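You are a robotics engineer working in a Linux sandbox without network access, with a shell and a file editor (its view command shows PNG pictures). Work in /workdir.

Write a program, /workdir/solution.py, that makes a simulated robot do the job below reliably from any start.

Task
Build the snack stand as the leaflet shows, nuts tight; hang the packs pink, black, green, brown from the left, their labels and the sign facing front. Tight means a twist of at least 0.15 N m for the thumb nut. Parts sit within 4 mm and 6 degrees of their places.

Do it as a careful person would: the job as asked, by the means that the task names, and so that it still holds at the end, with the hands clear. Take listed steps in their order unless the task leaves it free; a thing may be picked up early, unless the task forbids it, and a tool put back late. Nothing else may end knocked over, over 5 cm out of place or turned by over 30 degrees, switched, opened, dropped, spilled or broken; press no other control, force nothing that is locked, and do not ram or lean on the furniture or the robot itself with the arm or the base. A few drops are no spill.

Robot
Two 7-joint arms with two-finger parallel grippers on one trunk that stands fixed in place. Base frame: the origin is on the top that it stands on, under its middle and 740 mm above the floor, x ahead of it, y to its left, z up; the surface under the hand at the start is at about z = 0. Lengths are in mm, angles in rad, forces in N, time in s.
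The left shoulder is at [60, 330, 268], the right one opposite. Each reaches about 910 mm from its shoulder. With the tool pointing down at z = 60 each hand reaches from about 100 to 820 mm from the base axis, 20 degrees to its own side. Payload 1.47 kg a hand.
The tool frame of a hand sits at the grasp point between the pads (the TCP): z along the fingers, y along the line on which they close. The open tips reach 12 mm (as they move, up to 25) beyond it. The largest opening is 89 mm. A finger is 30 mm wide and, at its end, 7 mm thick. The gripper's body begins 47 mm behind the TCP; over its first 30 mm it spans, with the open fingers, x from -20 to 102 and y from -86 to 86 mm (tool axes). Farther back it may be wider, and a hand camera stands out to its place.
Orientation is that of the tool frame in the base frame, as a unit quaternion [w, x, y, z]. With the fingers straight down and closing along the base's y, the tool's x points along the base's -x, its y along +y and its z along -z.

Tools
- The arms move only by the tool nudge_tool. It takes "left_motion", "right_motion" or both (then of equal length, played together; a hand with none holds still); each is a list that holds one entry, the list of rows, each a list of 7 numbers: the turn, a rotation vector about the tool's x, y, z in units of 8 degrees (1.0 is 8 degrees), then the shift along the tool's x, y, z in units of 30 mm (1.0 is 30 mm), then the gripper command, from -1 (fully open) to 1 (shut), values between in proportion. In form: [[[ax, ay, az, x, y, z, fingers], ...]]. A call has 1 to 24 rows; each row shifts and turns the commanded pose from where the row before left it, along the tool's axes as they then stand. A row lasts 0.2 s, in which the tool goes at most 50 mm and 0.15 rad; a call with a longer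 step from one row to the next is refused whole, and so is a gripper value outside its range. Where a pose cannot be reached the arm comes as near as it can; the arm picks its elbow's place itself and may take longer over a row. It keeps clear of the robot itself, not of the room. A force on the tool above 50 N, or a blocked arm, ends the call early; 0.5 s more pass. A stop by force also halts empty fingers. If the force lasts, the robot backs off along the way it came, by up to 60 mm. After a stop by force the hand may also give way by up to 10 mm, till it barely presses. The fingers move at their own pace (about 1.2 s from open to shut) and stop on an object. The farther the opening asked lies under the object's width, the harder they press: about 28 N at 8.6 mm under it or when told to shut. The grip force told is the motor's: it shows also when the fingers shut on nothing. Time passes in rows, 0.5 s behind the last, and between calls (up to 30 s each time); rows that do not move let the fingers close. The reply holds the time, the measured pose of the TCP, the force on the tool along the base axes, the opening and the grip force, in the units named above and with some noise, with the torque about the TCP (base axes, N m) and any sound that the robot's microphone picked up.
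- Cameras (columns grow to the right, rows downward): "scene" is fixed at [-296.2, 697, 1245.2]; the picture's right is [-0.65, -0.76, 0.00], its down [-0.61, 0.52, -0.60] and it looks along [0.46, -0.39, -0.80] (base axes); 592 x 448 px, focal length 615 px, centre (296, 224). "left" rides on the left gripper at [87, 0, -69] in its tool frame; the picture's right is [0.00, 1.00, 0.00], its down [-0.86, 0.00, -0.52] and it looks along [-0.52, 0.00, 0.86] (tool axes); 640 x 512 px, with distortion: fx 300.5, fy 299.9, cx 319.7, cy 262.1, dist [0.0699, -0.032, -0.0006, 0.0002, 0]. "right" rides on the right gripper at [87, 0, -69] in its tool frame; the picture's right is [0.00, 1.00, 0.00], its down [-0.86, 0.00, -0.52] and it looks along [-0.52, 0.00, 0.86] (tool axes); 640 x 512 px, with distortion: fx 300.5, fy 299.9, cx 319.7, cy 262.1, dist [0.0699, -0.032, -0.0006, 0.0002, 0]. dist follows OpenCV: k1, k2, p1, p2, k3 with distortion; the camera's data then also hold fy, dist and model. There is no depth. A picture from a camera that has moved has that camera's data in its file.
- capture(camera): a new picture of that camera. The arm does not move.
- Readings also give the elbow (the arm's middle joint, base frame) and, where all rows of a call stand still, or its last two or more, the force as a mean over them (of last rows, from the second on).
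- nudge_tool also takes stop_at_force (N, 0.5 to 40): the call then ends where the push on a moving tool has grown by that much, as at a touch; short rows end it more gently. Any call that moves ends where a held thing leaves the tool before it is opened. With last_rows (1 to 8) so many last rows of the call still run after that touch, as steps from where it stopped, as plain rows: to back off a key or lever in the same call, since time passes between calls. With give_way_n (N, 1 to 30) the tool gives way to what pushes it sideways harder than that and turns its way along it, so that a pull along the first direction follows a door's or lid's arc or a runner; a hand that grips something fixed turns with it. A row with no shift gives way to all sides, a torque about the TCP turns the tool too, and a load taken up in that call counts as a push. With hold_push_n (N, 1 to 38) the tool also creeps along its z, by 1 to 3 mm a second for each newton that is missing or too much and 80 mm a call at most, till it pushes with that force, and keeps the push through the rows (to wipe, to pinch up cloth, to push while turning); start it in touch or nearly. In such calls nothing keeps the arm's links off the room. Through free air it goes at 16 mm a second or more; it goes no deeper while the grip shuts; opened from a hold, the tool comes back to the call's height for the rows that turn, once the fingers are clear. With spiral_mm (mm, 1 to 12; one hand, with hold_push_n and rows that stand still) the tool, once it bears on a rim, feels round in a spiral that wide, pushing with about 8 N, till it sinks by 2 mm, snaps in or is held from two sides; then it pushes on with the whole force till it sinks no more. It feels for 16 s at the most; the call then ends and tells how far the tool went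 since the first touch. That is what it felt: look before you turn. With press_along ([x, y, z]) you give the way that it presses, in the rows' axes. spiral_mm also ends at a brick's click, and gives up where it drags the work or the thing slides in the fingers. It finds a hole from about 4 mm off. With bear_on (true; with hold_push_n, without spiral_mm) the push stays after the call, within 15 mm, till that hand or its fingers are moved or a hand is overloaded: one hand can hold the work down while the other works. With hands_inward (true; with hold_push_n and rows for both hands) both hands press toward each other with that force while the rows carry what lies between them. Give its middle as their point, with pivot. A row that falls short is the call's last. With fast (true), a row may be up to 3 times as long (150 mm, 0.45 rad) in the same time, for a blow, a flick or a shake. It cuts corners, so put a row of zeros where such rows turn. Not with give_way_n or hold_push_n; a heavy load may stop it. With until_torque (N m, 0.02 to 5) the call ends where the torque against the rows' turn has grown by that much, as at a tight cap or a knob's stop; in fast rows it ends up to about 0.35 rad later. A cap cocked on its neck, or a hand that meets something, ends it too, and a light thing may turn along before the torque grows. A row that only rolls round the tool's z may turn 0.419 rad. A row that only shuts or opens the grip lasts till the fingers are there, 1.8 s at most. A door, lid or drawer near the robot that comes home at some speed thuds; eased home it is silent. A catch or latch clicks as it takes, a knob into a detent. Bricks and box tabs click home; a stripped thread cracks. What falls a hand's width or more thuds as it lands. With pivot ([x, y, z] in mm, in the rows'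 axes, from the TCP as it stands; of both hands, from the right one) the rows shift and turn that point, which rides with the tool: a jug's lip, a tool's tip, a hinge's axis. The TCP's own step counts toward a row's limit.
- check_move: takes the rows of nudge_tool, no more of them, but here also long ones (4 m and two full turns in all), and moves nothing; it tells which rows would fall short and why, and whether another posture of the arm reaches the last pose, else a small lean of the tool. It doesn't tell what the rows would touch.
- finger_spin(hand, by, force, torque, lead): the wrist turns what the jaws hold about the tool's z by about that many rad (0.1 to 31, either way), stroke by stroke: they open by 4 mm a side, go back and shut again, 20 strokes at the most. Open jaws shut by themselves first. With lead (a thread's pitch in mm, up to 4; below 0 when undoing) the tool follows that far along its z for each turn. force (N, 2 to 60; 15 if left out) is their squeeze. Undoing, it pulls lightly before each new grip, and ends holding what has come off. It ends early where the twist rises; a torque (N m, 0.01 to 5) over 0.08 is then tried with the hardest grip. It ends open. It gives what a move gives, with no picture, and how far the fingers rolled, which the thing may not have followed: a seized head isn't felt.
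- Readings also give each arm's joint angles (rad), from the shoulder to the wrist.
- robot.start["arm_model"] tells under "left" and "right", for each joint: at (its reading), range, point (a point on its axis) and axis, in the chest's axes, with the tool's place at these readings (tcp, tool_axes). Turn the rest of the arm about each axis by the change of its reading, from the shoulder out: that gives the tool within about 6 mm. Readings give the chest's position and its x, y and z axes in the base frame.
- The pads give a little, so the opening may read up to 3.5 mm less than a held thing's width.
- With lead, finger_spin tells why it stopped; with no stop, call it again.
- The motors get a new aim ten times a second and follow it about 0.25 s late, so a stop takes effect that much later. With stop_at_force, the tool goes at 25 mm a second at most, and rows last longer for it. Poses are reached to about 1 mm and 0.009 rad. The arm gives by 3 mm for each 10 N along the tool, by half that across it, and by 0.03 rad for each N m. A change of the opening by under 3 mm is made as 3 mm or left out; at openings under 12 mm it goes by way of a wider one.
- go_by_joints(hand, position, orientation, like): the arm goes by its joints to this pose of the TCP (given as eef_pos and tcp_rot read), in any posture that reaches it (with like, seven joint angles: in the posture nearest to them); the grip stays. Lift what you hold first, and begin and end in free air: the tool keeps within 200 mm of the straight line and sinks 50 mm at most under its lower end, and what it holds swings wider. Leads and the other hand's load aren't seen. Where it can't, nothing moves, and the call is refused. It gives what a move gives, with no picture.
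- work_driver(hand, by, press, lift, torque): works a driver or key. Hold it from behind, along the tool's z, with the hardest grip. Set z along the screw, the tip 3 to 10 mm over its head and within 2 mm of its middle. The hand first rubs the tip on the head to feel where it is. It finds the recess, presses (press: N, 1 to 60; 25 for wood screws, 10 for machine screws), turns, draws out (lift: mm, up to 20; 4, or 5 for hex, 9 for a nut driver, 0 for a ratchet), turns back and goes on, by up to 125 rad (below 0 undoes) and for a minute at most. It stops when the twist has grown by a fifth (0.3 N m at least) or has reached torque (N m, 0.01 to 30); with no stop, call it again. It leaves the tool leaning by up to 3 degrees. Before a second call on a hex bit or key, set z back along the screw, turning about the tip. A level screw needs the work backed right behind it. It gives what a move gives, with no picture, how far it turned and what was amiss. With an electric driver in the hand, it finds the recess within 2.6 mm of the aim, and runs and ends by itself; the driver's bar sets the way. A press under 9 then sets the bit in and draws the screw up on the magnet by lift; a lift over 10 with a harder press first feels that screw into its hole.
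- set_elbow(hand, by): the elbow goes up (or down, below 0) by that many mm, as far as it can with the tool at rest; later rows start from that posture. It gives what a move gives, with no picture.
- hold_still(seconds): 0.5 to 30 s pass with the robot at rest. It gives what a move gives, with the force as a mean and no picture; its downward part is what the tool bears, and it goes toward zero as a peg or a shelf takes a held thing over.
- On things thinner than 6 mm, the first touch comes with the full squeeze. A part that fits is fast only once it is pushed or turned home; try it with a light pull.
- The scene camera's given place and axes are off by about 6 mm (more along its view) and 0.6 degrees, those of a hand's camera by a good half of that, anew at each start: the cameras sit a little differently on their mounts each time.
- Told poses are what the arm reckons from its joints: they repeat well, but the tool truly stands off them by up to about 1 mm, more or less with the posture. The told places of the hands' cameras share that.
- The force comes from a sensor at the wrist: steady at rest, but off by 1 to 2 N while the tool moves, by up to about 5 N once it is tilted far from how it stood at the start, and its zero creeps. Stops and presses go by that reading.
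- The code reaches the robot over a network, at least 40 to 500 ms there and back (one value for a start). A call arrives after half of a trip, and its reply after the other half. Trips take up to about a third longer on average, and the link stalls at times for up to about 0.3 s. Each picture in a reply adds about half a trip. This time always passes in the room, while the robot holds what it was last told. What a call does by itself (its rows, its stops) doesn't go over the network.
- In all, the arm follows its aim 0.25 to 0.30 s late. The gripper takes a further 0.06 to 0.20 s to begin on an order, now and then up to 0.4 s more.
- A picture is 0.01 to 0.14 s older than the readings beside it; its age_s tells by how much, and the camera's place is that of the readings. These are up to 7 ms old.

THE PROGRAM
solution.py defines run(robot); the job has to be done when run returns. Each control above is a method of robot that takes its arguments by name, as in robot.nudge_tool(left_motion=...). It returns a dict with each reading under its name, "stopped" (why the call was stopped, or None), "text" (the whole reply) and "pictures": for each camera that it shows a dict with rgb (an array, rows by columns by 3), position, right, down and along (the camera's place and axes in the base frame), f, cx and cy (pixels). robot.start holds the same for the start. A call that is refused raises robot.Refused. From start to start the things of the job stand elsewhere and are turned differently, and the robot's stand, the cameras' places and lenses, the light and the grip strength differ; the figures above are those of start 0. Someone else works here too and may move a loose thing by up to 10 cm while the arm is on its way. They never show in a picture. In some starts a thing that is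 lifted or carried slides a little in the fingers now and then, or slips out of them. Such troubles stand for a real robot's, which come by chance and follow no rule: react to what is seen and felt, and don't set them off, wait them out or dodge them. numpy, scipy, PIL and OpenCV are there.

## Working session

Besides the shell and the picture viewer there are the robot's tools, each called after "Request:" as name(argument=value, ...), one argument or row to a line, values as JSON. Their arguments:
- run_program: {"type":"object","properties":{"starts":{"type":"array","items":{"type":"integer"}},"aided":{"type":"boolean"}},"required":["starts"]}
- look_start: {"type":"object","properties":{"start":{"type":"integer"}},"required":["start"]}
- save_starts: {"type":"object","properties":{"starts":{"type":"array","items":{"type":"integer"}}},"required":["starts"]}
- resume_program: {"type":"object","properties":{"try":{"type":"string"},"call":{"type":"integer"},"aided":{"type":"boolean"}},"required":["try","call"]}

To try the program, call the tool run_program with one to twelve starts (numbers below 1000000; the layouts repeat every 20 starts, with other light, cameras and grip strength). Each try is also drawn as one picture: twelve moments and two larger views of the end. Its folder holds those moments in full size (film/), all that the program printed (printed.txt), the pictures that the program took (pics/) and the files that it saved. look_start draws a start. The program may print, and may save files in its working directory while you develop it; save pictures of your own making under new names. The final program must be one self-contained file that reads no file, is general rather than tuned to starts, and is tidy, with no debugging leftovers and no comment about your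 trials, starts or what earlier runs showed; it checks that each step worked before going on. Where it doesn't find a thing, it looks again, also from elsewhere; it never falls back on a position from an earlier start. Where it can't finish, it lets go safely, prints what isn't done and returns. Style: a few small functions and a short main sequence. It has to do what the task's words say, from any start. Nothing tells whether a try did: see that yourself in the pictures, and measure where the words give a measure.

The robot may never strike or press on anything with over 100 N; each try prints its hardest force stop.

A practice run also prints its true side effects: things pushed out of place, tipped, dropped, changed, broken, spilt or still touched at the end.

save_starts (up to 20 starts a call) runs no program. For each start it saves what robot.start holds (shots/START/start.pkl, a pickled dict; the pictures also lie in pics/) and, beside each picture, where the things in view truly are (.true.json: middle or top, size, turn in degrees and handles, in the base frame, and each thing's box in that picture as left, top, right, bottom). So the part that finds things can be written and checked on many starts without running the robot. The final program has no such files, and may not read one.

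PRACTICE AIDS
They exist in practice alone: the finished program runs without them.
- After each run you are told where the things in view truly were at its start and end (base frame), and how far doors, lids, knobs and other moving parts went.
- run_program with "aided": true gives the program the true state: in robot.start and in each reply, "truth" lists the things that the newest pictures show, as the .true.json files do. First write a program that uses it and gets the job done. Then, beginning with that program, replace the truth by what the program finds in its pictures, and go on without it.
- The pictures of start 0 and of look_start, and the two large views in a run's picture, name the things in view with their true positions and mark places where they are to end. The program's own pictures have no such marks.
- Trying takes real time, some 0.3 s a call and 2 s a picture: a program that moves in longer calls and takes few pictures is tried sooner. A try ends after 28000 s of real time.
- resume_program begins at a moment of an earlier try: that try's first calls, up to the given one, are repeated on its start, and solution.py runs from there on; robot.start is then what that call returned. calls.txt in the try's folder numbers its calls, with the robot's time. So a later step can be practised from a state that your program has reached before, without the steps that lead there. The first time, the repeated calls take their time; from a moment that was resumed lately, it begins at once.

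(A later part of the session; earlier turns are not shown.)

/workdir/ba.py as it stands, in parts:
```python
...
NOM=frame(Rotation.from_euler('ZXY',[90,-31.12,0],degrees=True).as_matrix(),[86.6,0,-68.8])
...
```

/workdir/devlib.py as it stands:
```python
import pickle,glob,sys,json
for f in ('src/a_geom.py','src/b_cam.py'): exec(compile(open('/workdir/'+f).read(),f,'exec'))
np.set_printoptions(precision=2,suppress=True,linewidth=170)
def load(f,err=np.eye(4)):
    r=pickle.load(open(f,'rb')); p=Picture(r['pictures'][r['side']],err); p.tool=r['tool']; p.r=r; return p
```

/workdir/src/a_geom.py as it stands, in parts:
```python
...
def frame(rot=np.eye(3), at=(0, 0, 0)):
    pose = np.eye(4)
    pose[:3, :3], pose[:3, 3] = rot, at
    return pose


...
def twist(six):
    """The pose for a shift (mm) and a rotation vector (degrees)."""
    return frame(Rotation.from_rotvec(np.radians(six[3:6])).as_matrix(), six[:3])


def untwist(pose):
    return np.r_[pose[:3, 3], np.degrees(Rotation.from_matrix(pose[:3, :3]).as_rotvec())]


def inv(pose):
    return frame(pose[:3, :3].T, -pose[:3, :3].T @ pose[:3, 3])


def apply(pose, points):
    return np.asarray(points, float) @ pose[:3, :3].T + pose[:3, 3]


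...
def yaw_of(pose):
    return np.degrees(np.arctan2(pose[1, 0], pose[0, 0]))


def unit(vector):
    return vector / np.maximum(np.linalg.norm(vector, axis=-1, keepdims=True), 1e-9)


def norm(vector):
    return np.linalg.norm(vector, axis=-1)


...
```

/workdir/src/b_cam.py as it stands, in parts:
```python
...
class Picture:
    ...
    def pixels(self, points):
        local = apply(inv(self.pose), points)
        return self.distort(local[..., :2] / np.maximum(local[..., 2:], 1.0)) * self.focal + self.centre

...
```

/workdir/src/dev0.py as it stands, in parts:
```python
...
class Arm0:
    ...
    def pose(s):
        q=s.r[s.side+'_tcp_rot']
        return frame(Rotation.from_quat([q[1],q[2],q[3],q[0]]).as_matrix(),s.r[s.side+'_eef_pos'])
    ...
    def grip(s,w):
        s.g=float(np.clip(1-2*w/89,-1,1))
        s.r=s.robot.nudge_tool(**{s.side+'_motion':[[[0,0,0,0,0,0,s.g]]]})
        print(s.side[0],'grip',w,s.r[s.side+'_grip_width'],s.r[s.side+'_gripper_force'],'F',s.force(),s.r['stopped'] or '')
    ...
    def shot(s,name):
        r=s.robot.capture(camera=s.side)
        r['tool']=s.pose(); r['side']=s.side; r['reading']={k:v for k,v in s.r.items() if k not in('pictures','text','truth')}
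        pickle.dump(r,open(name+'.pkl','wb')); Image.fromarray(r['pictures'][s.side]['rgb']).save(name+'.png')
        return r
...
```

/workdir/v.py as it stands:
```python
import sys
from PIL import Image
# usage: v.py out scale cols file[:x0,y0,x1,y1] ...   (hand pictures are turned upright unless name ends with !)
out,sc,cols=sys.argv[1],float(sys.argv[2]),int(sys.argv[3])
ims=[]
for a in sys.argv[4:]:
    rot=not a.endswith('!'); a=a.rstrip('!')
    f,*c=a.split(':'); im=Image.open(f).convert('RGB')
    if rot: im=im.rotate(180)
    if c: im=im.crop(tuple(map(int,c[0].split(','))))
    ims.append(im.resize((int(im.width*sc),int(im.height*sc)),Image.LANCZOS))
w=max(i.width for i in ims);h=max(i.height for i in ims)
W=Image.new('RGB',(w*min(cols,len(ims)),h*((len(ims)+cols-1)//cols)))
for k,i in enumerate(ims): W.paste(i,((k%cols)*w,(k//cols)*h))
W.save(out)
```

View /workdir/tmp/a.png

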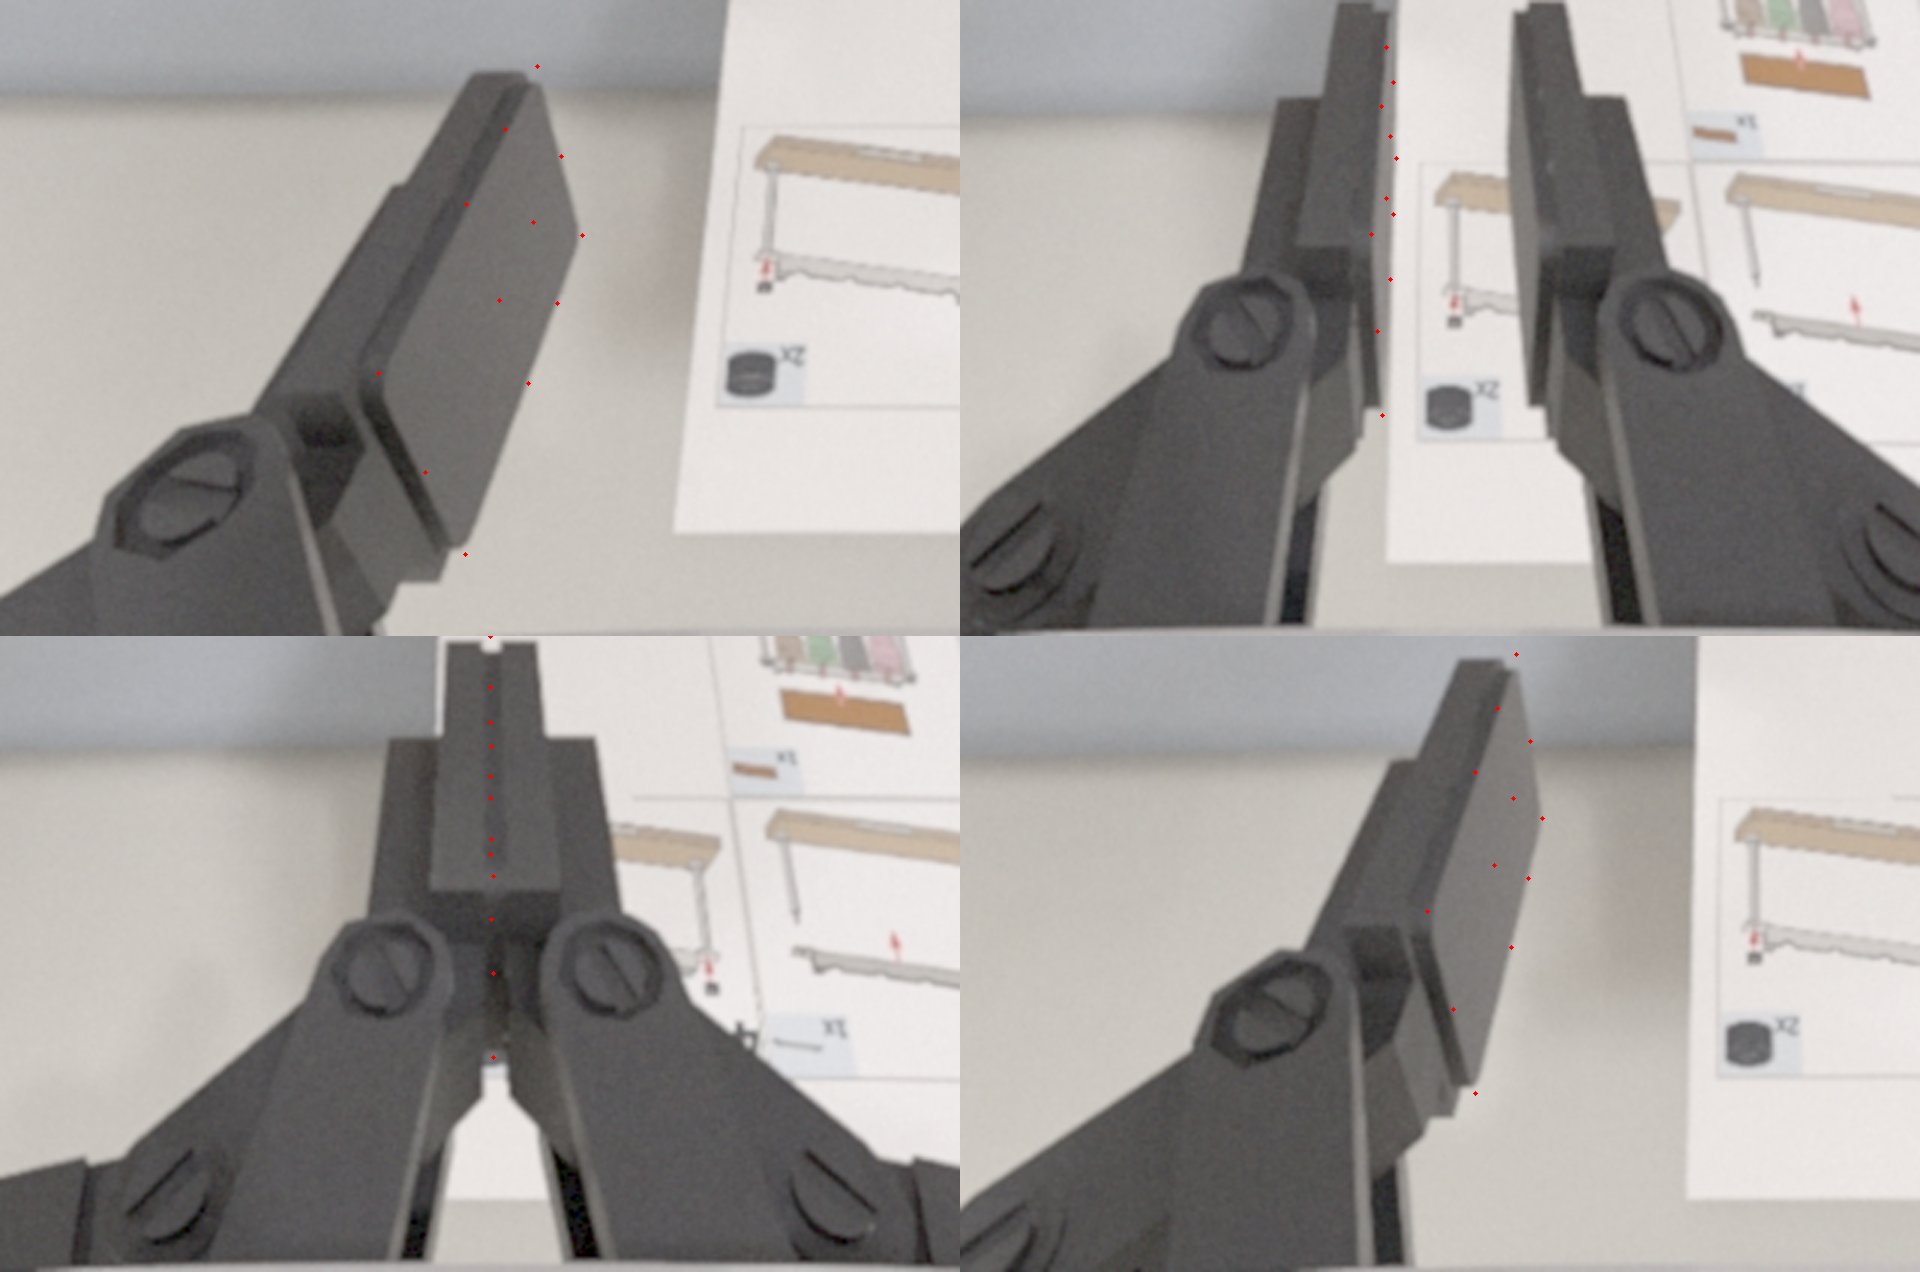

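```bash
cd /workdir; cat > /tmp/t.py <<'E'
exec(open('ba.py').read())
for d in('runs/005_start7','runs/005_start10'):
  for h in 'LR':
    P=[load(f) for f in sorted(glob.glob(f'{d}/{h}[01]*.pkl'))]
    A=np.vstack([np.c_[p.tool[:3,:3],np.eye(3)] for p in P]); b=np.concatenate([p.told[:3,3]-p.tool[:3,3] for p in P])
    x=np.linalg.lstsq(A,b,rcond=None)[0]; print(d,h,x,(A@x-b).reshape(-1,3).std(0))
    if h=='R' :
      for p in P: print('  ',p.tool[:3,3],round(yaw_of(p.tool@DOWN)),p.told[:3,3]-apply(p.tool,NOM[:3,3]),np.array(p.r['reading']['right_joint angles']))
E
python3 /tmp/t.py
```

```text
runs/005_start7 L [ 86.67   0.04 -69.52   0.24  -0.19  -0.97] [0.24 0.22 0.33]
runs/005_start7 R [ 86.72  -0.04 -69.69  -0.58  -0.55  -0.48] [0.17 0.22 0.22]
   [400.2  50.5 330. ] 0 [-0.64 -0.55  0.33] [ 0.82  0.11  0.02  1.62 -0.    1.42 -2.3 ]
   [420.   50.2 330.1] 30 [-0.68 -1.    0.63] [ 0.77  0.16  0.05  1.55 -0.01  1.43 -2.85]
   [439.6 100.2 319.1] 60 [-0.22 -0.73  0.72] [ 1.32  0.41 -0.63  1.32  0.24  1.49  2.8 ]
   [399.6  -0.1 329.7] -30 [-0.53 -0.72  0.34] [ 0.82  0.03 -0.14  1.71  0.17  1.47 -1.96]
   [420.2  -0.4 330. ] -60 [-0.58 -0.9   0.71] [ 0.76 -0.01 -0.18  1.8   0.36  1.34 -1.59]
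   [399.7  49.7 329.7] 100 [-0.55 -0.77  0.28] [ 0.94  0.33  0.03  1.32 -0.26  1.74  2.36]
   [400.2 100.2 329.7] 100 [-1.02 -0.17  0.24] [ 1.02  0.38  0.05  1.28 -0.37  1.65  2.44]
   [380.   -0.2 420.1] 0 [-0.74 -0.3   0.33] [ 0.68 -0.01  0.12  1.5   0.    1.66 -2.34]
   [480.2 100.1 330.1] 130 [-0.86 -0.55  0.3 ] [ 0.88  0.51 -0.02  1.06 -0.17  1.6   1.74]
   [469.5  49.6 329.6] 170 [-0.48 -0.4   0.64] [ 0.75  0.19  0.06  1.54 -0.16  1.31  1.02]
   [470.1  -0.5 330.3] -140 [-0.69 -0.39 -0.04] [ 0.64 -0.11  0.04  1.98  0.02  0.92 -0.03]
   [420.2  50.3 300.2] 0 [-0.41 -0.39  0.39] [ 0.7   0.4   0.01  1.3   0.22  1.71 -2.44]
runs/005_start10 L [ 86.63   0.05 -68.84   0.52  -0.24  -0.47] [0.23 0.19 0.16]
runs/005_start10 R [ 86.69  -0.02 -69.31  -0.06  -1.05  -0.18] [0.11 0.14 0.26]
   [400.1  50.5 329.4] 0 [-0.06 -1.13  0.67] [ 0.8   0.11  0.05  1.62 -0.01  1.41 -2.3 ]
   [419.4  50.2 329.9] 30 [-0.06 -1.06  0.35] [ 0.75  0.15  0.07  1.56 -0.01  1.42 -2.85]
   [440.4 100.4 320.3] 60 [-0.17 -1.28  0.29] [ 1.3   0.4  -0.62  1.32  0.23  1.49  2.8 ]
   [400.3   0.1 330. ] -30 [-0.19 -0.8   0.41] [ 0.81  0.03 -0.13  1.71  0.17  1.46 -1.96]
   [420.6   0.3 330.5] -60 [ 0.11 -1.13  0.02] [ 0.75 -0.   -0.17  1.79  0.36  1.35 -1.59]
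   [399.6  49.6 329.8] 100 [-0.09 -1.04  0.62] [ 0.98  0.33 -0.02  1.31 -0.24  1.75  2.34]
   [400.6 100.2 329.4] 100 [-0.26 -1.01  0.31] [ 1.06  0.38 -0.    1.28 -0.35  1.64  2.43]
   [379.6  -0.  420.1] 0 [-0.13 -0.96  0.35] [ 0.65 -0.01  0.15  1.5  -0.    1.65 -2.34]
   [480.3 100.2 329.7] 130 [ 0.07 -0.99  0.13] [ 0.9   0.51 -0.05  1.06 -0.15  1.6   1.73]
   [470.4  50.  330.2] 170 [-0.28 -0.9   0.44] [ 0.78  0.2   0.03  1.54 -0.15  1.31  1.01]
   [469.7  -0.1 330.4] -140 [-0.05 -1.04 -0.24] [ 0.67 -0.11  0.    1.98  0.02  0.92 -0.03]
   [420.2  50.3 299.9] 0 [ 0.07 -1.39  0.71] [ 0.73  0.4  -0.04  1.3   0.24  1.71 -2.45]
```

```bash
cd /workdir
cat > solution.py <<'E'
_log=open('log.txt','w')
import builtins
def print(*a,**k): builtins.print(*a,**k,file=_log,flush=True)
for f in ('src/a_geom.py','src/kin0.py','src/dev0.py','exp.py'): exec(compile(open('/workdir/'+f).read(),f,'exec'))
E
cat > exp.py <<'E'
def run(robot):
    for a in (Arm0(robot,'left'),Arm0(robot,'right')):
        a.shot(a.side[0]+'w89')
        for w in (48,14): a.grip(w); a.shot(a.side[0]+'w%d'%w)
E
```

```text
(no output)
```

Request:
run_program(
  starts=[7,10,5,12],
)

```text
start 7: the program ran to its end; ended at 8 s after 10 calls; force stops 0; side effects: none; picture: runs/006_start7/film.png
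truly, at the start (base frame, mm): stand base middle [242.0, -12.0, 18.0], turned -94.0 degrees; post middle [412.0, 357.0, 101.0], turned -90.0 degrees; post middle [412.0, 293.0, 101.0], turned -90.0 degrees; notched rail middle [374.0, -22.0, 29.0], turned -89.0 degrees; stand sign middle [432.0, -21.0, 50.0], turned -89.0 degrees; hook middle [250.0, 357.0, 27.0], turned -90.0 degrees; pink wafer hang pack middle [334.0, -351.0, 77.0], turned -94.0 degrees; hook middle [312.0, 264.0, 20.0], turned -65.0 degrees; spiral biscuit hang pack middle [210.0, -341.0, 77.0], turned -94.0 degrees; hook middle [325.0, 357.0, 26.0], turned -90.0 degrees; green wafer hang pack middle [396.0, -356.0, 77.0], turned -94.0 degrees; hook middle [432.0, 245.0, 16.0], turned -58.0 degrees; chocolate wafer hang pack middle [272.0, -346.0, 77.0], turned -94.0 degrees; thumb nut middle [182.0, 389.0, 10.0], turned -13.0 degrees; thumb nut middle [179.0, 249.0, 8.0], turned 59.0 degrees; leaflet middle [577.0, 320.0, 133.0], turned -90.0 degrees
truly, at the end (base frame, mm): stand base middle [242.0, -12.0, 18.0], turned -94.0 degrees; post middle [412.0, 357.0, 101.0], turned -90.0 degrees; post middle [412.0, 293.0, 101.0], turned -90.0 degrees; notched rail middle [374.0, -22.0, 29.0], turned -89.0 degrees; stand sign middle [432.0, -21.0, 50.0], turned -89.0 degrees; hook middle [250.0, 357.0, 27.0], turned -90.0 degrees; pink wafer hang pack middle [334.0, -351.0, 77.0], turned -94.0 degrees; hook middle [312.0, 264.0, 20.0], turned -65.0 degrees; spiral biscuit hang pack middle [210.0, -341.0, 77.0], turned -94.0 degrees; hook middle [325.0, 357.0, 26.0], turned -90.0 degrees; green wafer hang pack middle [396.0, -356.0, 77.0], turned -94.0 degrees; hook middle [432.0, 245.0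, 16.0], turned -58.0 degrees; chocolate wafer hang pack middle [272.0, -346.0, 77.0], turned -94.0 degrees; thumb nut middle [182.0, 389.0, 10.0], turned -13.0 degrees; thumb nut middle [179.0, 249.0, 8.0], turned 59.0 degrees; leaflet middle [577.0, 320.0, 133.0], turned -90.0 degrees

start 10: the program ran to its end; ended at 11 s after 10 calls; force stops 0; side effects: none; picture: runs/006_start10/film.png
truly, at the start (base frame, mm): stand base middle [223.0, 11.0, 18.0], turned -94.0 degrees; post middle [413.0, 355.0, 101.0], turned -89.0 degrees; post middle [414.0, 291.0, 101.0], turned -89.0 degrees; notched rail middle [366.0, 0.0, 29.0], turned -90.0 degrees; stand sign middle [423.0, 0.0, 50.0], turned -90.0 degrees; hook middle [250.0, 351.0, 27.0], turned -89.0 degrees; pink wafer hang pack middle [307.0, -367.0, 77.0], turned -101.0 degrees; hook middle [251.0, 287.0, 27.0], turned -89.0 degrees; spiral biscuit hang pack middle [186.0, -343.0, 77.0], turned -101.0 degrees; hook middle [325.0, 353.0, 26.0], turned -89.0 degrees; green wafer hang pack middle [368.0, -379.0, 77.0], turned -101.0 degrees; hook middle [326.0, 289.0, 26.0], turned -89.0 degrees; chocolate wafer hang pack middle [247.0, -355.0, 77.0], turned -101.0 degrees; thumb nut middle [170.0, 328.0, 10.0], turned -162.0 degrees; thumb nut middle [187.0, 285.0, 10.0], turned -89.0 degrees; rail rest middle [388.0, 0.0, 13.0], turned -90.0 degrees
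truly, at the end (base frame, mm): stand base middle [223.0, 11.0, 18.0], turned -94.0 degrees; post middle [413.0, 355.0, 101.0], turned -89.0 degrees; post middle [414.0, 291.0, 101.0], turned -89.0 degrees; notched rail middle [366.0, 0.0, 29.0], turned -90.0 degrees; stand sign middle [423.0, 0.0, 50.0], turned -90.0 degrees; hook middle [250.0, 351.0, 27.0], turned -89.0 degrees; pink wafer hang pack middle [307.0, -367.0, 77.0], turned -101.0 degrees; hook middle [251.0, 287.0, 27.0], turned -89.0 degrees; spiral biscuit hang pack middle [186.0, -343.0, 77.0], turned -101.0 degrees; hook middle [325.0, 353.0, 26.0], turned -89.0 degrees; green wafer hang pack middle [368.0, -379.0, 77.0], turned -101.0 degrees; hook middle [326.0, 289.0, 26.0], turned -89.0 degrees; chocolate wafer hang pack middle [247.0, -355.0, 77.0], turned -101.0 degrees; thumb nut middle [170.0, 328.0, 10.0], turned -162.0 degrees; thumb nut middle [187.0, 285.0, 10.0], turned -89.0 degrees; rail rest middle [388.0, 0.0, 13.0], turned -90.0 degrees

start 5: the program ran to its end; ended at 9 s after 10 calls; force stops 0; side effects: none; picture: runs/006_start5/film.png
truly, at the start (base frame, mm): stand base middle [228.0, 23.0, 18.0], turned -88.0 degrees; post middle [412.0, 357.0, 101.0], turned -90.0 degrees; post middle [412.0, 293.0, 101.0], turned -90.0 degrees; notched rail middle [362.0, -35.0, 29.0], turned -85.0 degrees; stand sign middle [419.0, -30.0, 50.0], turned -85.0 degrees; hook middle [256.0, 380.0, 9.0], turned 112.0 degrees; pink wafer hang pack middle [335.0, -338.0, 77.0], turned -85.0 degrees; hook middle [250.0, 293.0, 27.0], turned -90.0 degrees; spiral biscuit hang pack middle [211.0, -348.0, 77.0], turned -85.0 degrees; hook middle [325.0, 408.0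, 30.0], turned -39.0 degrees; green wafer hang pack middle [397.0, -332.0, 77.0], turned -85.0 degrees; hook middle [325.0, 293.0, 26.0], turned -90.0 degrees; chocolate wafer hang pack middle [274.0, -343.0, 77.0], turned -85.0 degrees; thumb nut middle [185.0, 357.0, 10.0], turned -90.0 degrees; thumb nut middle [185.0, 293.0, 10.0], turned -90.0 degrees; rail rest middle [383.0, -33.0, 13.0], turned -85.0 degrees
truly, at the end (base frame, mm): stand base middle [228.0, 23.0, 18.0], turned -88.0 degrees; post middle [412.0, 357.0, 101.0], turned -90.0 degrees; post middle [412.0, 293.0, 101.0], turned -90.0 degrees; notched rail middle [362.0, -35.0, 29.0], turned -85.0 degrees; stand sign middle [419.0, -30.0, 50.0], turned -85.0 degrees; hook middle [256.0, 380.0, 9.0], turned 112.0 degrees; pink wafer hang pack middle [335.0, -338.0, 77.0], turned -85.0 degrees; hook middle [250.0, 293.0, 27.0], turned -90.0 degrees; spiral biscuit hang pack middle [211.0, -348.0, 77.0], turned -85.0 degrees; hook middle [325.0, 408.0, 30.0], turned -39.0 degrees; green wafer hang pack middle [397.0, -332.0, 77.0], turned -85.0 degrees; hook middle [325.0, 293.0, 26.0], turned -90.0 degrees; chocolate wafer hang pack middle [274.0, -343.0, 77.0], turned -85.0 degrees; thumb nut middle [185.0, 357.0, 10.0], turned -90.0 degrees; thumb nut middle [185.0, 293.0, 10.0], turned -90.0 degrees; rail rest middle [383.0, -33.0, 13.0], turned -85.0 degrees

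start 12: the program ran to its end; ended at 11 s after 10 calls; force stops 0; side effects: none; picture: runs/006_start12/film.png
truly, at the start (base frame, mm): stand base middle [305.0, -8.0, 18.0], turned -90.0 degrees; post middle [479.0, 346.0, 101.0], turned -92.0 degrees; post middle [476.0, 282.0, 101.0], turned -92.0 degrees; notched rail middle [433.0, -7.0, 29.0], turned -92.0 degrees; stand sign middle [491.0, -8.0, 50.0], turned -92.0 degrees; hook middle [316.0, 352.0, 27.0], turned -92.0 degrees; pink wafer hang pack middle [351.0, -328.0, 77.0], turned -95.0 degrees; hook middle [314.0, 288.0, 27.0], turned -92.0 degrees; spiral biscuit hang pack middle [227.0, -317.0, 77.0], turned -95.0 degrees; hook middle [391.0, 349.0, 26.0], turned -92.0 degrees; green wafer hang pack middle [413.0, -334.0, 77.0], turned -95.0 degrees; hook middle [389.0, 285.0, 26.0], turned -92.0 degrees; chocolate wafer hang pack middle [290.0, -322.0, 77.0], turned -95.0 degrees; thumb nut middle [252.0, 354.0, 10.0], turned -92.0 degrees; thumb nut middle [249.0, 290.0, 10.0], turned -92.0 degrees; pouch tray middle [320.0, -325.0, 9.0], turned -95.0 degrees
truly, at the end (base frame, mm): stand base middle [305.0, -8.0, 18.0], turned -90.0 degrees; post middle [479.0, 346.0, 101.0], turned -92.0 degrees; post middle [476.0, 282.0, 101.0], turned -92.0 degrees; notched rail middle [433.0, -7.0, 29.0], turned -92.0 degrees; stand sign middle [491.0, -8.0, 50.0], turned -92.0 degrees; hook middle [316.0, 352.0, 27.0], turned -92.0 degrees; pink wafer hang pack middle [351.0, -328.0, 77.0], turned -95.0 degrees; hook middle [314.0, 288.0, 27.0], turned -92.0 degrees; spiral biscuit hang pack middle [227.0, -317.0, 77.0], turned -95.0 degrees; hook middle [391.0,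 349.0, 26.0], turned -92.0 degrees; green wafer hang pack middle [413.0, -334.0, 77.0], turned -95.0 degrees; hook middle [389.0, 285.0, 26.0], turned -92.0 degrees; chocolate wafer hang pack middle [290.0, -322.0, 77.0], turned -95.0 degrees; thumb nut middle [252.0, 354.0, 10.0], turned -92.0 degrees; thumb nut middle [249.0, 290.0, 10.0], turned -92.0 degrees; pouch tray middle [320.0, -325.0, 9.0], turned -95.0 degrees
```

```bash
cd /workdir; cat > fingerfit.py <<'E'
exec(open('/workdir/devlib.py').read())
MOUNT=frame(Rotation.from_euler('ZXY',[90,-31.12,0],degrees=True).as_matrix(),[86.7,0,-69.2])
def sample(image,px):
    px=px.astype(np.float32); return cv2.remap(image,px[...,0],px[...,1],cv2.INTER_LINEAR,borderMode=cv2.BORDER_REPLICATE)
def find_edges(image,px,nrm,reach):
    offs=np.arange(-reach-1.5,reach+1.51,.5); tang=nrm[:,::-1]*[-1,1]
    prof=sum(sample(image,(px+t*tang)[:,None]+offs[:,None]*nrm[:,None]) for t in(-1,0,1))/3
    slope=prof[:,:-4]+prof[:,1:-3]-prof[:,3:-1]-prof[:,4:]; offs=offs[2:-2]
    k=np.clip((slope*np.exp(-.5*(offs/reach)**2)).argmax(1),1,len(offs)-2); i=np.arange(len(k))
    for _ in range(2): k=np.clip(k+np.stack([slope[i,k-1],slope[i,k],slope[i,k+1]]).argmax(0)-1,1,len(offs)-2)
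    a,b,c=slope[i,k-1],slope[i,k],slope[i,k+1]
    return offs[k]+.5*np.clip(.5*(a-c)/np.minimum(a-2*b+c,-1e-6),-1,1),b
def tipz(w): return np.sqrt(55**2-(35.465-(88.8-w)/2)**2)-30.04
# x,y,z of both ends ; outward hint
SEG=np.array([[16,3,0,16,6,0],[16,7,-2,16,7,-18],[11,12,-18,11,12,-38],[11,0,-1.2,-12,0,-1.2],[-15,0,-4,-15,0,-34],[11,9.5,-15,11,11,-15]],float)
OUT=np.array([[0,0,1],[0,1,0],[0,1,0],[0,-1,0],[0,-1,0],[0,0,1]],float); N=[3,10,12,10,12,2]
def points(par,w):
    P=[];T=[];O=[];I=[]
    for k,s in enumerate(SEG+par.reshape(-1,6)):
        if k==5 and w>20: continue
        for sg in(1,-1):
            m=np.array([1,sg,1]); a=(s[:3]+[0,w/2,tipz(w)])*m; b=(s[3:]+[0,w/2,tipz(w)])*m
            P+=list(np.linspace(a,b,N[k])); T+=[unit(b-a)]*N[k]; O+=[OUT[k]*m]*N[k]; I+=[k]*N[k]
    return np.array(P),np.array(T),np.array(O),np.array(I)
def observe(p,w,par,x,reach):
    p.pose=MOUNT@twist(x); P,T,O,I=points(par,w); px=p.pixels(P); n=unit(p.pixels(P+T)-px)[:,::-1]*[-1,1]
    n*=np.sign(((p.pixels(P+O)-px)*n).sum(1))[:,None]
    o,s=find_edges(p.dark,px,n,reach); return px+o[:,None]*n,n,np.clip(s/40,0,1)
def resid(p,w,par,x,ob):
    p.pose=MOUNT@twist(x); return (((p.pixels(points(par,w)[0])-ob[0])*ob[1]).sum(1)+x[6])*ob[2]
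def fit(pics,par,x=None):
    rs=(3,2) if x is not None else (10,6,3,2); x=np.zeros(7) if x is None else x
    for reach in rs:
        obs=[observe(p,w,par,x,reach) for p,w in pics]
        s=least_squares(lambda x:np.concatenate([resid(p,w,par,x,o) for(p,w),o in zip(pics,obs)]+[x/[3,3,3,.5,.5,.5,.5]*.15]),x,loss='cauchy',f_scale=reach/6); x=s.x
    return x,obs,np.median(np.abs(s.fun))*1.48
C=[]
for st in(7,10,5,12):
    for h,side in(('l','left'),('r','right')):
        pics=[]
        for w in(89,48,14):
            p=load(f'runs/006_start{st}/{h}w{w}.pkl'); p.dark=-p.rgb.astype(np.float32).mean(2); pics.append((p,p.r['reading'][side+'_grip_width']))
        C.append(pics)
KNOWN=np.array([[-.3,1.6,1.3,-.64,.28,-.62],[.5,.6,-.3,-.3,-.15,.15],[-.8,-.8,-2.3,.43,-.19,.27],[-.4,.35,-2.8,-.3,-.04,-.08]])
par=np.zeros(SEG.size); xs=[None]*len(C)
for it in range(3):
    F=[fit(c,par,x) for c,x in zip(C,xs)]; xs=[f[0] for f in F]
    for f in F: print(f[0],round(f[2],3)) if it in(0,2) else 0
    def res(v):
        par=v[:SEG.size]; X_=v[SEG.size:].reshape(-1,7)
        return np.concatenate([resid(p,w,par,x,o) for c,x,f in zip(C,X_,F) for(p,w),o in zip(c,f[1])]+[par*.15,((X_[:4,:6]-KNOWN)/[.6,.6,1,.06,.06,.06]).ravel()*.3])
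    s=least_squares(res,np.r_[par,np.ravel(xs)],loss='soft_l1',f_scale=.3,max_nfev=8); par=s.x[:SEG.size]; xs=list(s.x[SEG.size:].reshape(-1,7))
print(SEG+par.reshape(-1,6))
for c,x in zip(C,xs): print(fit(c[:1],par)[0]-x,fit(c[::2],par)[0]-x,[w for p,w in c])
E
time python3 fingerfit.py
```

```text
[-0.38  0.6   1.71 -1.21  0.32 -0.64 -0.58] 0.433
[ 0.27  3.92 -1.47  1.32 -0.11 -0.05 -0.09] 0.427
[-0.87 -1.65 -2.19 -0.29 -0.23  0.29 -0.65] 0.259
[-0.68 -0.52 -2.11 -0.75 -0.03 -0.15 -0.32] 0.301
[ 0.1   6.66 -1.42  0.82 -0.1  -0.39 -0.12] 0.354
[ 2.16  0.83  0.63 -0.15  0.03  0.05 -0.38] 0.264
[-3.84  3.25 -2.8  -0.07  0.22 -0.02 -0.29] 0.341
[ 0.13 -0.1  -8.   -0.32  0.1  -0.25 -0.55] 0.243
[-0.29  1.45  1.31 -0.36  0.28 -0.61 -0.13] 0.154
[ 0.25  1.28 -0.92  0.22 -0.09 -0.03  0.07] 0.279
[-0.94 -1.26 -2.36  0.33 -0.21  0.28 -0.17] 0.239
[-0.74  0.06 -2.41 -0.09 -0.01 -0.16  0.03] 0.116
[-0.01  4.42 -1.01 -0.08 -0.05 -0.38  0.09] 0.211
[2.08 1.15 0.43 0.41 0.08 0.06 0.04] 0.11
[-3.78  3.21 -2.92  0.24  0.19 -0.06  0.02] 0.159
[ 0.12  0.12 -8.07  0.17  0.1  -0.26 -0.1 ] 0.232
[[ 15.46   3.    -1.89  15.36   6.    -1.77]
 [ 16.42   6.33  -1.93  16.58   6.39 -17.83]
 [  8.48  13.28 -18.16   8.37  13.55 -38.55]
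 [ 11.28   0.73  -0.77 -11.74   0.63  -1.18]
 [-13.9    0.64  -3.98 -14.28   0.59 -34.12]
 [  8.66   9.49 -12.4    8.59  10.99 -12.34]]
[-0.18 -0.13  0.12 -0.08  0.05 -0.06  0.02] [ 0.11  0.    0.04 -0.01 -0.05  0.   -0.  ] [88.8, 48.1, 14.1]
[-0.26 -0.53  0.4  -0.32  0.11 -0.04 -0.02] [-0.21 -0.18  0.21 -0.11  0.09 -0.03 -0.01] [88.8, 48.1, 14.1]
[-0.25  0.25 -0.22  0.16  0.1  -0.04  0.04] [-0.07  0.03 -0.09  0.02  0.03 -0.01  0.  ] [88.8, 48.0, 14.0]
[-0.07 -0.11  0.11 -0.07  0.02 -0.02  0.02] [-0.01 -0.01  0.06 -0.01  0.01  0.   -0.  ] [88.8, 47.6, 13.6]
[-0.14 -0.51  0.31 -0.3   0.05 -0.03 -0.04] [ 0.08 -0.33  0.22 -0.19 -0.04  0.01 -0.03] [88.7, 48.1, 14.1]
[-0.15 -0.02 -0.02 -0.02  0.05 -0.04  0.  ] [-0.02 -0.11  0.05 -0.07  0.   -0.    0.01] [88.7, 47.7, 13.7]
[ 4.26 -6.52  2.7  -0.04 -0.88 -0.05  1.45] [ 0.05 -0.28  0.18 -0.15 -0.02  0.01 -0.  ] [88.8, 48.0, 13.9]
[-0.14  0.29 -0.27  0.15  0.04 -0.05  0.03] [-0.12  0.11 -0.14  0.06  0.03 -0.04  0.02] [88.8, 48.0, 13.9]
real	0m17.915s
user	0m19.666s
sys	0m0.106s
```

```bash
cd /workdir; cat > src/b_cam.py <<'E'


# ---------------------------------------------------------------- pictures

MOUNT = frame(Rotation.from_euler("ZXY", [90, -31.12, 0], degrees=True).as_matrix(), (86.7, 0, -69.2))


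def tip_reach(opening):
    """How far the fingertips lie beyond the TCP."""
    return np.sqrt(55 ** 2 - (opening / 2 - 8.9) ** 2) - 30


class Picture:
    """A picture of a hand camera, with the lens and the place of the hand."""

    def __init__(self, data, tcp, opening, mount):
        self.rgb = np.ascontiguousarray(data["rgb"], np.uint8)
        left, _, right = np.linalg.svd(np.c_[data["right"], data["down"], data["along"]])
        self.tool = frame(left @ right @ MOUNT[:3, :3].T, tcp)
        self.pose = self.tool @ mount
        self.opening = opening
        self.focal = np.array([data["f"], data.get("fy", data["f"])])
        self.centre = np.array([data["cx"], data["cy"]])
        self.dist = np.array(data.get("dist", np.zeros(5)), float)

    def distort(self, plane):
        k1, k2, p1, p2, k3 = self.dist
        x, y = plane[..., 0], plane[..., 1]
        r2 = np.minimum(x * x + y * y, 2.2)
        gain = 1 + r2 * (k1 + r2 * (k2 + r2 * k3))
        return np.stack([x * gain + 2 * p1 * x * y + p2 * (r2 + 2 * x * x),
                         y * gain + p1 * (r2 + 2 * y * y) + 2 * p2 * x * y], -1)

    def pixels(self, points):
        local = (np.asarray(points, float) - self.pose[:3, 3]) @ self.pose[:3, :3]
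        return self.distort(local[..., :2] / np.maximum(local[..., 2:], 1.0)) * self.focal + self.centre

    def local_rays(self, pixels):
        seen = (np.asarray(pixels, float) - self.centre) / self.focal
        plane = seen.copy()
        for _ in range(6):
            plane += seen - self.distort(plane)
        return unit(np.concatenate([plane, np.ones_like(plane[..., :1])], -1))

    def rays(self, pixels):
        return self.local_rays(pixels) @ self.pose[:3, :3].T

    def at_height(self, pixels, z):
        rays = self.rays(pixels)
        return self.pose[:3, 3] + rays * (z - self.pose[2, 3]) / np.minimum(rays[..., 2:], -1e-3)


def sample(image, pixels):
    flat_pixels = np.asarray(pixels, np.float32).reshape(-1, 2)
    values = ndimage.map_coordinates(image, flat_pixels.T[::-1], order=1, mode="nearest", output=np.float32)
    return values.reshape(np.shape(pixels)[:-1])


def find_edges(image, pixels, normals, reach):
    """Where the image falls most steeply along each normal: the offsets (px) and the heights of the steps."""
    offsets = np.arange(-reach - 1.5, reach + 1.51, 0.5)
    along = normals[:, ::-1] * [-1, 1]
    profile = sum(sample(image, (pixels + side * along)[:, None] + offsets[:, None] * normals[:, None])
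                  for side in (-1, 0, 1)) / 3
    slope = profile[:, :-4] + profile[:, 1:-3] - profile[:, 3:-1] - profile[:, 4:]
    offsets, rows = offsets[2:-2], np.arange(len(pixels))
    best = (slope * np.exp(-0.5 * (offsets / reach) ** 2)).argmax(1)
    for _ in range(3):
        best = np.clip(best, 1, len(offsets) - 2)
        before, peak, after = (slope[rows, best + step] for step in (-1, 0, 1))
        found = offsets[best] + 0.5 * np.clip(0.5 * (before - after) / np.minimum(before - 2 * peak + after, -1e-6), -1, 1)
        best = best + np.argmax([before, peak, after], 0) - 1
    return found, peak


# ---------------------------------------------------------------- calibration of a hand camera

FINGER_EDGES = (  # from, to (x, y from the pad, z from the tip), outward, number of points
    ((15.5, 3, -1.9), (15.4, 6, -1.8), Z, 4),
    ((16.4, 6.3, -1.9), (16.6, 6.4, -17.8), Y, 10),
    ((8.5, 13.3, -18.2), (8.4, 13.55, -38.5), Y, 12),
    ((11.3, 0.73, -0.8), (-11.7, 0.63, -1.2), -Y, 10),
    ((-13.9, 0.64, -4), (-14.3, 0.6, -34.1), -Y, 12),
)


def finger_outline(picture):
    """Points on the fingers' outline (base frame) with their normals in the picture."""
    points, normals = [], []
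    for start, end, outward, count in FINGER_EDGES:
        for mirror in ((1, 1, 1), (1, -1, 1)):
            line = (np.linspace(start, end, count) + (0, picture.opening / 2, tip_reach(picture.opening))) * mirror
            pixels = picture.pixels(apply(picture.tool, line))
            normal = unit(pixels[-1] - pixels[0])[::-1] * [-1, 1]
            away = picture.pixels(apply(picture.tool, line[0] + outward * mirror)) - pixels[0]
            points.append(apply(picture.tool, line))
            normals.append(np.tile(normal * np.sign(normal @ away), (count, 1)))
    return np.vstack(points), np.vstack(normals)


def shared_spots(pictures):
    """Rays (camera axes) to spots that two of the pictures share: first, second, ray, ray."""
    sift, found, pairs = cv2.SIFT_create(2000, contrastThreshold=0.02, enable_precise_upscale=True), [], []
    for picture in pictures:
        spots, codes = sift.detectAndCompute(cv2.cvtColor(picture.rgb, cv2.COLOR_RGB2GRAY), None)
        found.append((picture.local_rays([spot.pt for spot in spots]), codes))
    for i, j in itertools.combinations(range(len(pictures)), 2):
        one, two = pictures[i].pose, pictures[j].pose
        for best, second in cv2.BFMatcher().knnMatch(found[i][1], found[j][1], 2):
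            if best.distance < 0.7 * second.distance:
                a, b = found[i][0][best.queryIdx], found[j][0][best.trainIdx]
                system, gap = np.c_[one[:3, :3] @ a, -two[:3, :3] @ b], two[:3, 3] - one[:3, 3]
                depths = np.linalg.lstsq(system, gap, rcond=None)[0]
                if norm(system @ depths - gap) < 14 and 150 < depths.min() and depths.max() < 800:
                    pairs.append(np.r_[i, j, a, b])
    return np.reshape(pairs, (-1, 8))


def calibrate(finger_pictures, scene_pictures):
    """The camera's place on the hand, from the fingers' outline and from spots seen out of several poses."""
    spots = shared_spots(scene_pictures)
    first, second = spots[:, 0].astype(int), spots[:, 1].astype(int)
    tools = np.array([picture.tool for picture in scene_pictures])
    darkness = [-picture.rgb.mean(2, dtype=np.float32) for picture in finger_pictures]

    def mount_all(error):
        for picture in finger_pictures + scene_pictures:
            picture.pose = picture.tool @ MOUNT @ twist(error)

    def contrast(error):
        mount_all(error)
        total = 0.0
        for picture, image, (points, normals) in zip(finger_pictures, darkness, outlines):
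            pixels = picture.pixels(points)
            total += np.clip(sample(image, pixels - 2 * normals) - sample(image, pixels + 2 * normals), -40, 40).sum()
        return total

    def misfit(error):
        mount_all(error)
        edges = [(((picture.pixels(points) - target) * normals).sum(1) + error[6]) * weight
                 for picture, (points, normals), (target, weight) in zip(finger_pictures, outlines, targets)]
        poses = tools @ MOUNT @ twist(error)
        a = np.einsum("nij,nj->ni", poses[first, :3, :3], spots[:, 2:5])
        b = np.einsum("nij,nj->ni", poses[second, :3, :3], spots[:, 5:8])
        gap = unit(poses[first, :3, 3] - poses[second, :3, 3])
        skew = (np.cross(a, b) * gap).sum(1) / np.hypot(norm(np.cross(a, gap)), norm(np.cross(b, gap)))
        return np.concatenate(edges + [300 * skew, error / [20, 20, 20, 2, 2, 2, 3]])

    outlines = [finger_outline(picture) for picture in finger_pictures]
    steps = np.arange(-9, 9.1, 1.5)
    error = max((np.r_[x, y, 2 * z, 0, 0, 0, 0] for x in steps for y in steps for z in steps[3:-3]), key=contrast)
    for reach in (5, 3, 2):
        mount_all(error)
        targets = []
        for picture, image, (points, normals) in zip(finger_pictures, darkness, outlines):
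            offsets, step = find_edges(image, picture.pixels(points), normals, reach)
            targets.append((picture.pixels(points) + offsets[:, None] * normals, np.clip(step / 40, 0, 1)))
        error = least_squares(misfit, error, loss="cauchy", f_scale=reach / 4).x
    mount_all(error)
    return MOUNT @ twist(error)
E
sed -i '1i import itertools\n' src/a_geom.py
cat > devlib.py <<'E'
import pickle,glob,sys,json,os,time
for f in sorted(glob.glob('/workdir/src/[a-y]_*.py')): exec(compile(open(f).read(),f,'exec'))
np.set_printoptions(precision=2,suppress=True,linewidth=170)
def load(f,mount=None):
    r=pickle.load(open(f,'rb')); s=r['side']; p=Picture(r['pictures'][s],r['reading'][s+'_eef_pos'],r['reading'][s+'_grip_width'],MOUNT if mount is None else mount); p.r=r; p.name=f; return p
E
cat > /tmp/t.py <<'E'
exec(open('devlib.py').read())
M={}
for st,h,sc in((7,'l','005_start7/L[01]*'),(7,'r','005_start7/R[01]*'),(10,'l','005_start10/L[01]*'),(10,'r','005_start10/R[01]*'),(5,'l','004_start5/[hr][01]'),(5,'r','004_start5/[ps][0-2]')):
    F=[load(f'runs/006_start{st}/{h}w{w}.pkl') for w in(89,14)]; S=[load(f) for f in sorted(glob.glob('runs/'+sc+'.pkl'))]
    t=time.time(); m=calibrate(F,S); M[st,h]=m; print(st,h,untwist(inv(MOUNT)@m),len(S),round(time.time()-t,1))
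    if len(S)>10:
        for sub in([0,2,4],[0,5,7],[2,4,9]): print('   ',sub,untwist(inv(m)@calibrate(F,[S[i] for i in sub])),len(shared_spots([S[i] for i in sub])))
pickle.dump(M,open('tmp/mounts.pkl','wb'))
E
python3 /tmp/t.py
```

```text
7 l [-0.2   1.77  1.03 -0.65  0.27 -0.58] 12 2.7
    [0, 2, 4] [-0.15 -0.98  0.51 -0.12  0.04 -0.03] 486
    [0, 5, 7] [-0.12 -0.69  0.42  0.06  0.07  0.08] 474
    [2, 4, 9] [-0.06 -1.07  0.56 -0.18  0.01  0.  ] 414
7 r [ 0.19  0.32 -0.43 -0.39 -0.08 -0.05] 12 2.6
    [0, 2, 4] [ 0.07 -0.21  0.02 -0.05 -0.02  0.01] 244
    [0, 5, 7] [-0.08 -0.04 -0.05  0.04  0.04 -0.01] 345
    [2, 4, 9] [ 0.11 -0.06 -0.04  0.03 -0.04  0.02] 155
10 l [-1.11 -0.91 -2.57  0.38 -0.14  0.22] 12 3.1
    [0, 2, 4] [ 0.12 -0.22 -0.03  0.02 -0.03  0.07] 578
    [0, 5, 7] [ 0.07 -0.33  0.03 -0.04 -0.01  0.07] 524
    [2, 4, 9] [ 0.27 -0.17 -0.07  0.04 -0.08  0.13] 411
10 r [-0.75  0.3  -3.26 -0.36  0.   -0.14] 12 2.1
    [0, 2, 4] [-0.07 -0.88  1.05 -0.11  0.04 -0.  ] 248
    [0, 5, 7] [-0.06 -0.5   0.88  0.11  0.02 -0.03] 324
    [2, 4, 9] [ 0.02 -0.91  1.06 -0.13  0.    0.02] 154
5 l [ 0.23  3.89 -0.86 -0.39 -0.16 -0.36] 4 0.5
5 r [1.92 0.89 0.4  0.26 0.15 0.05] 4 0.5
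```

```bash
cd /workdir/runs/004_start5; python3 ../../v.py ../../tmp/a.png 3.6 3 h2.png:80,320,240,450 h2.png:260,255,420,385 h3.png:250,265,410,395 r0.png:255,295,415,425 r1.png:160,280,320,410 r2.png:240,195,400,325 h5.png:170,230,330,360 h5.png:220,140,380,270 ../003_start12/leaf2.png:380,310,540,440
```

```text
(no output)
```

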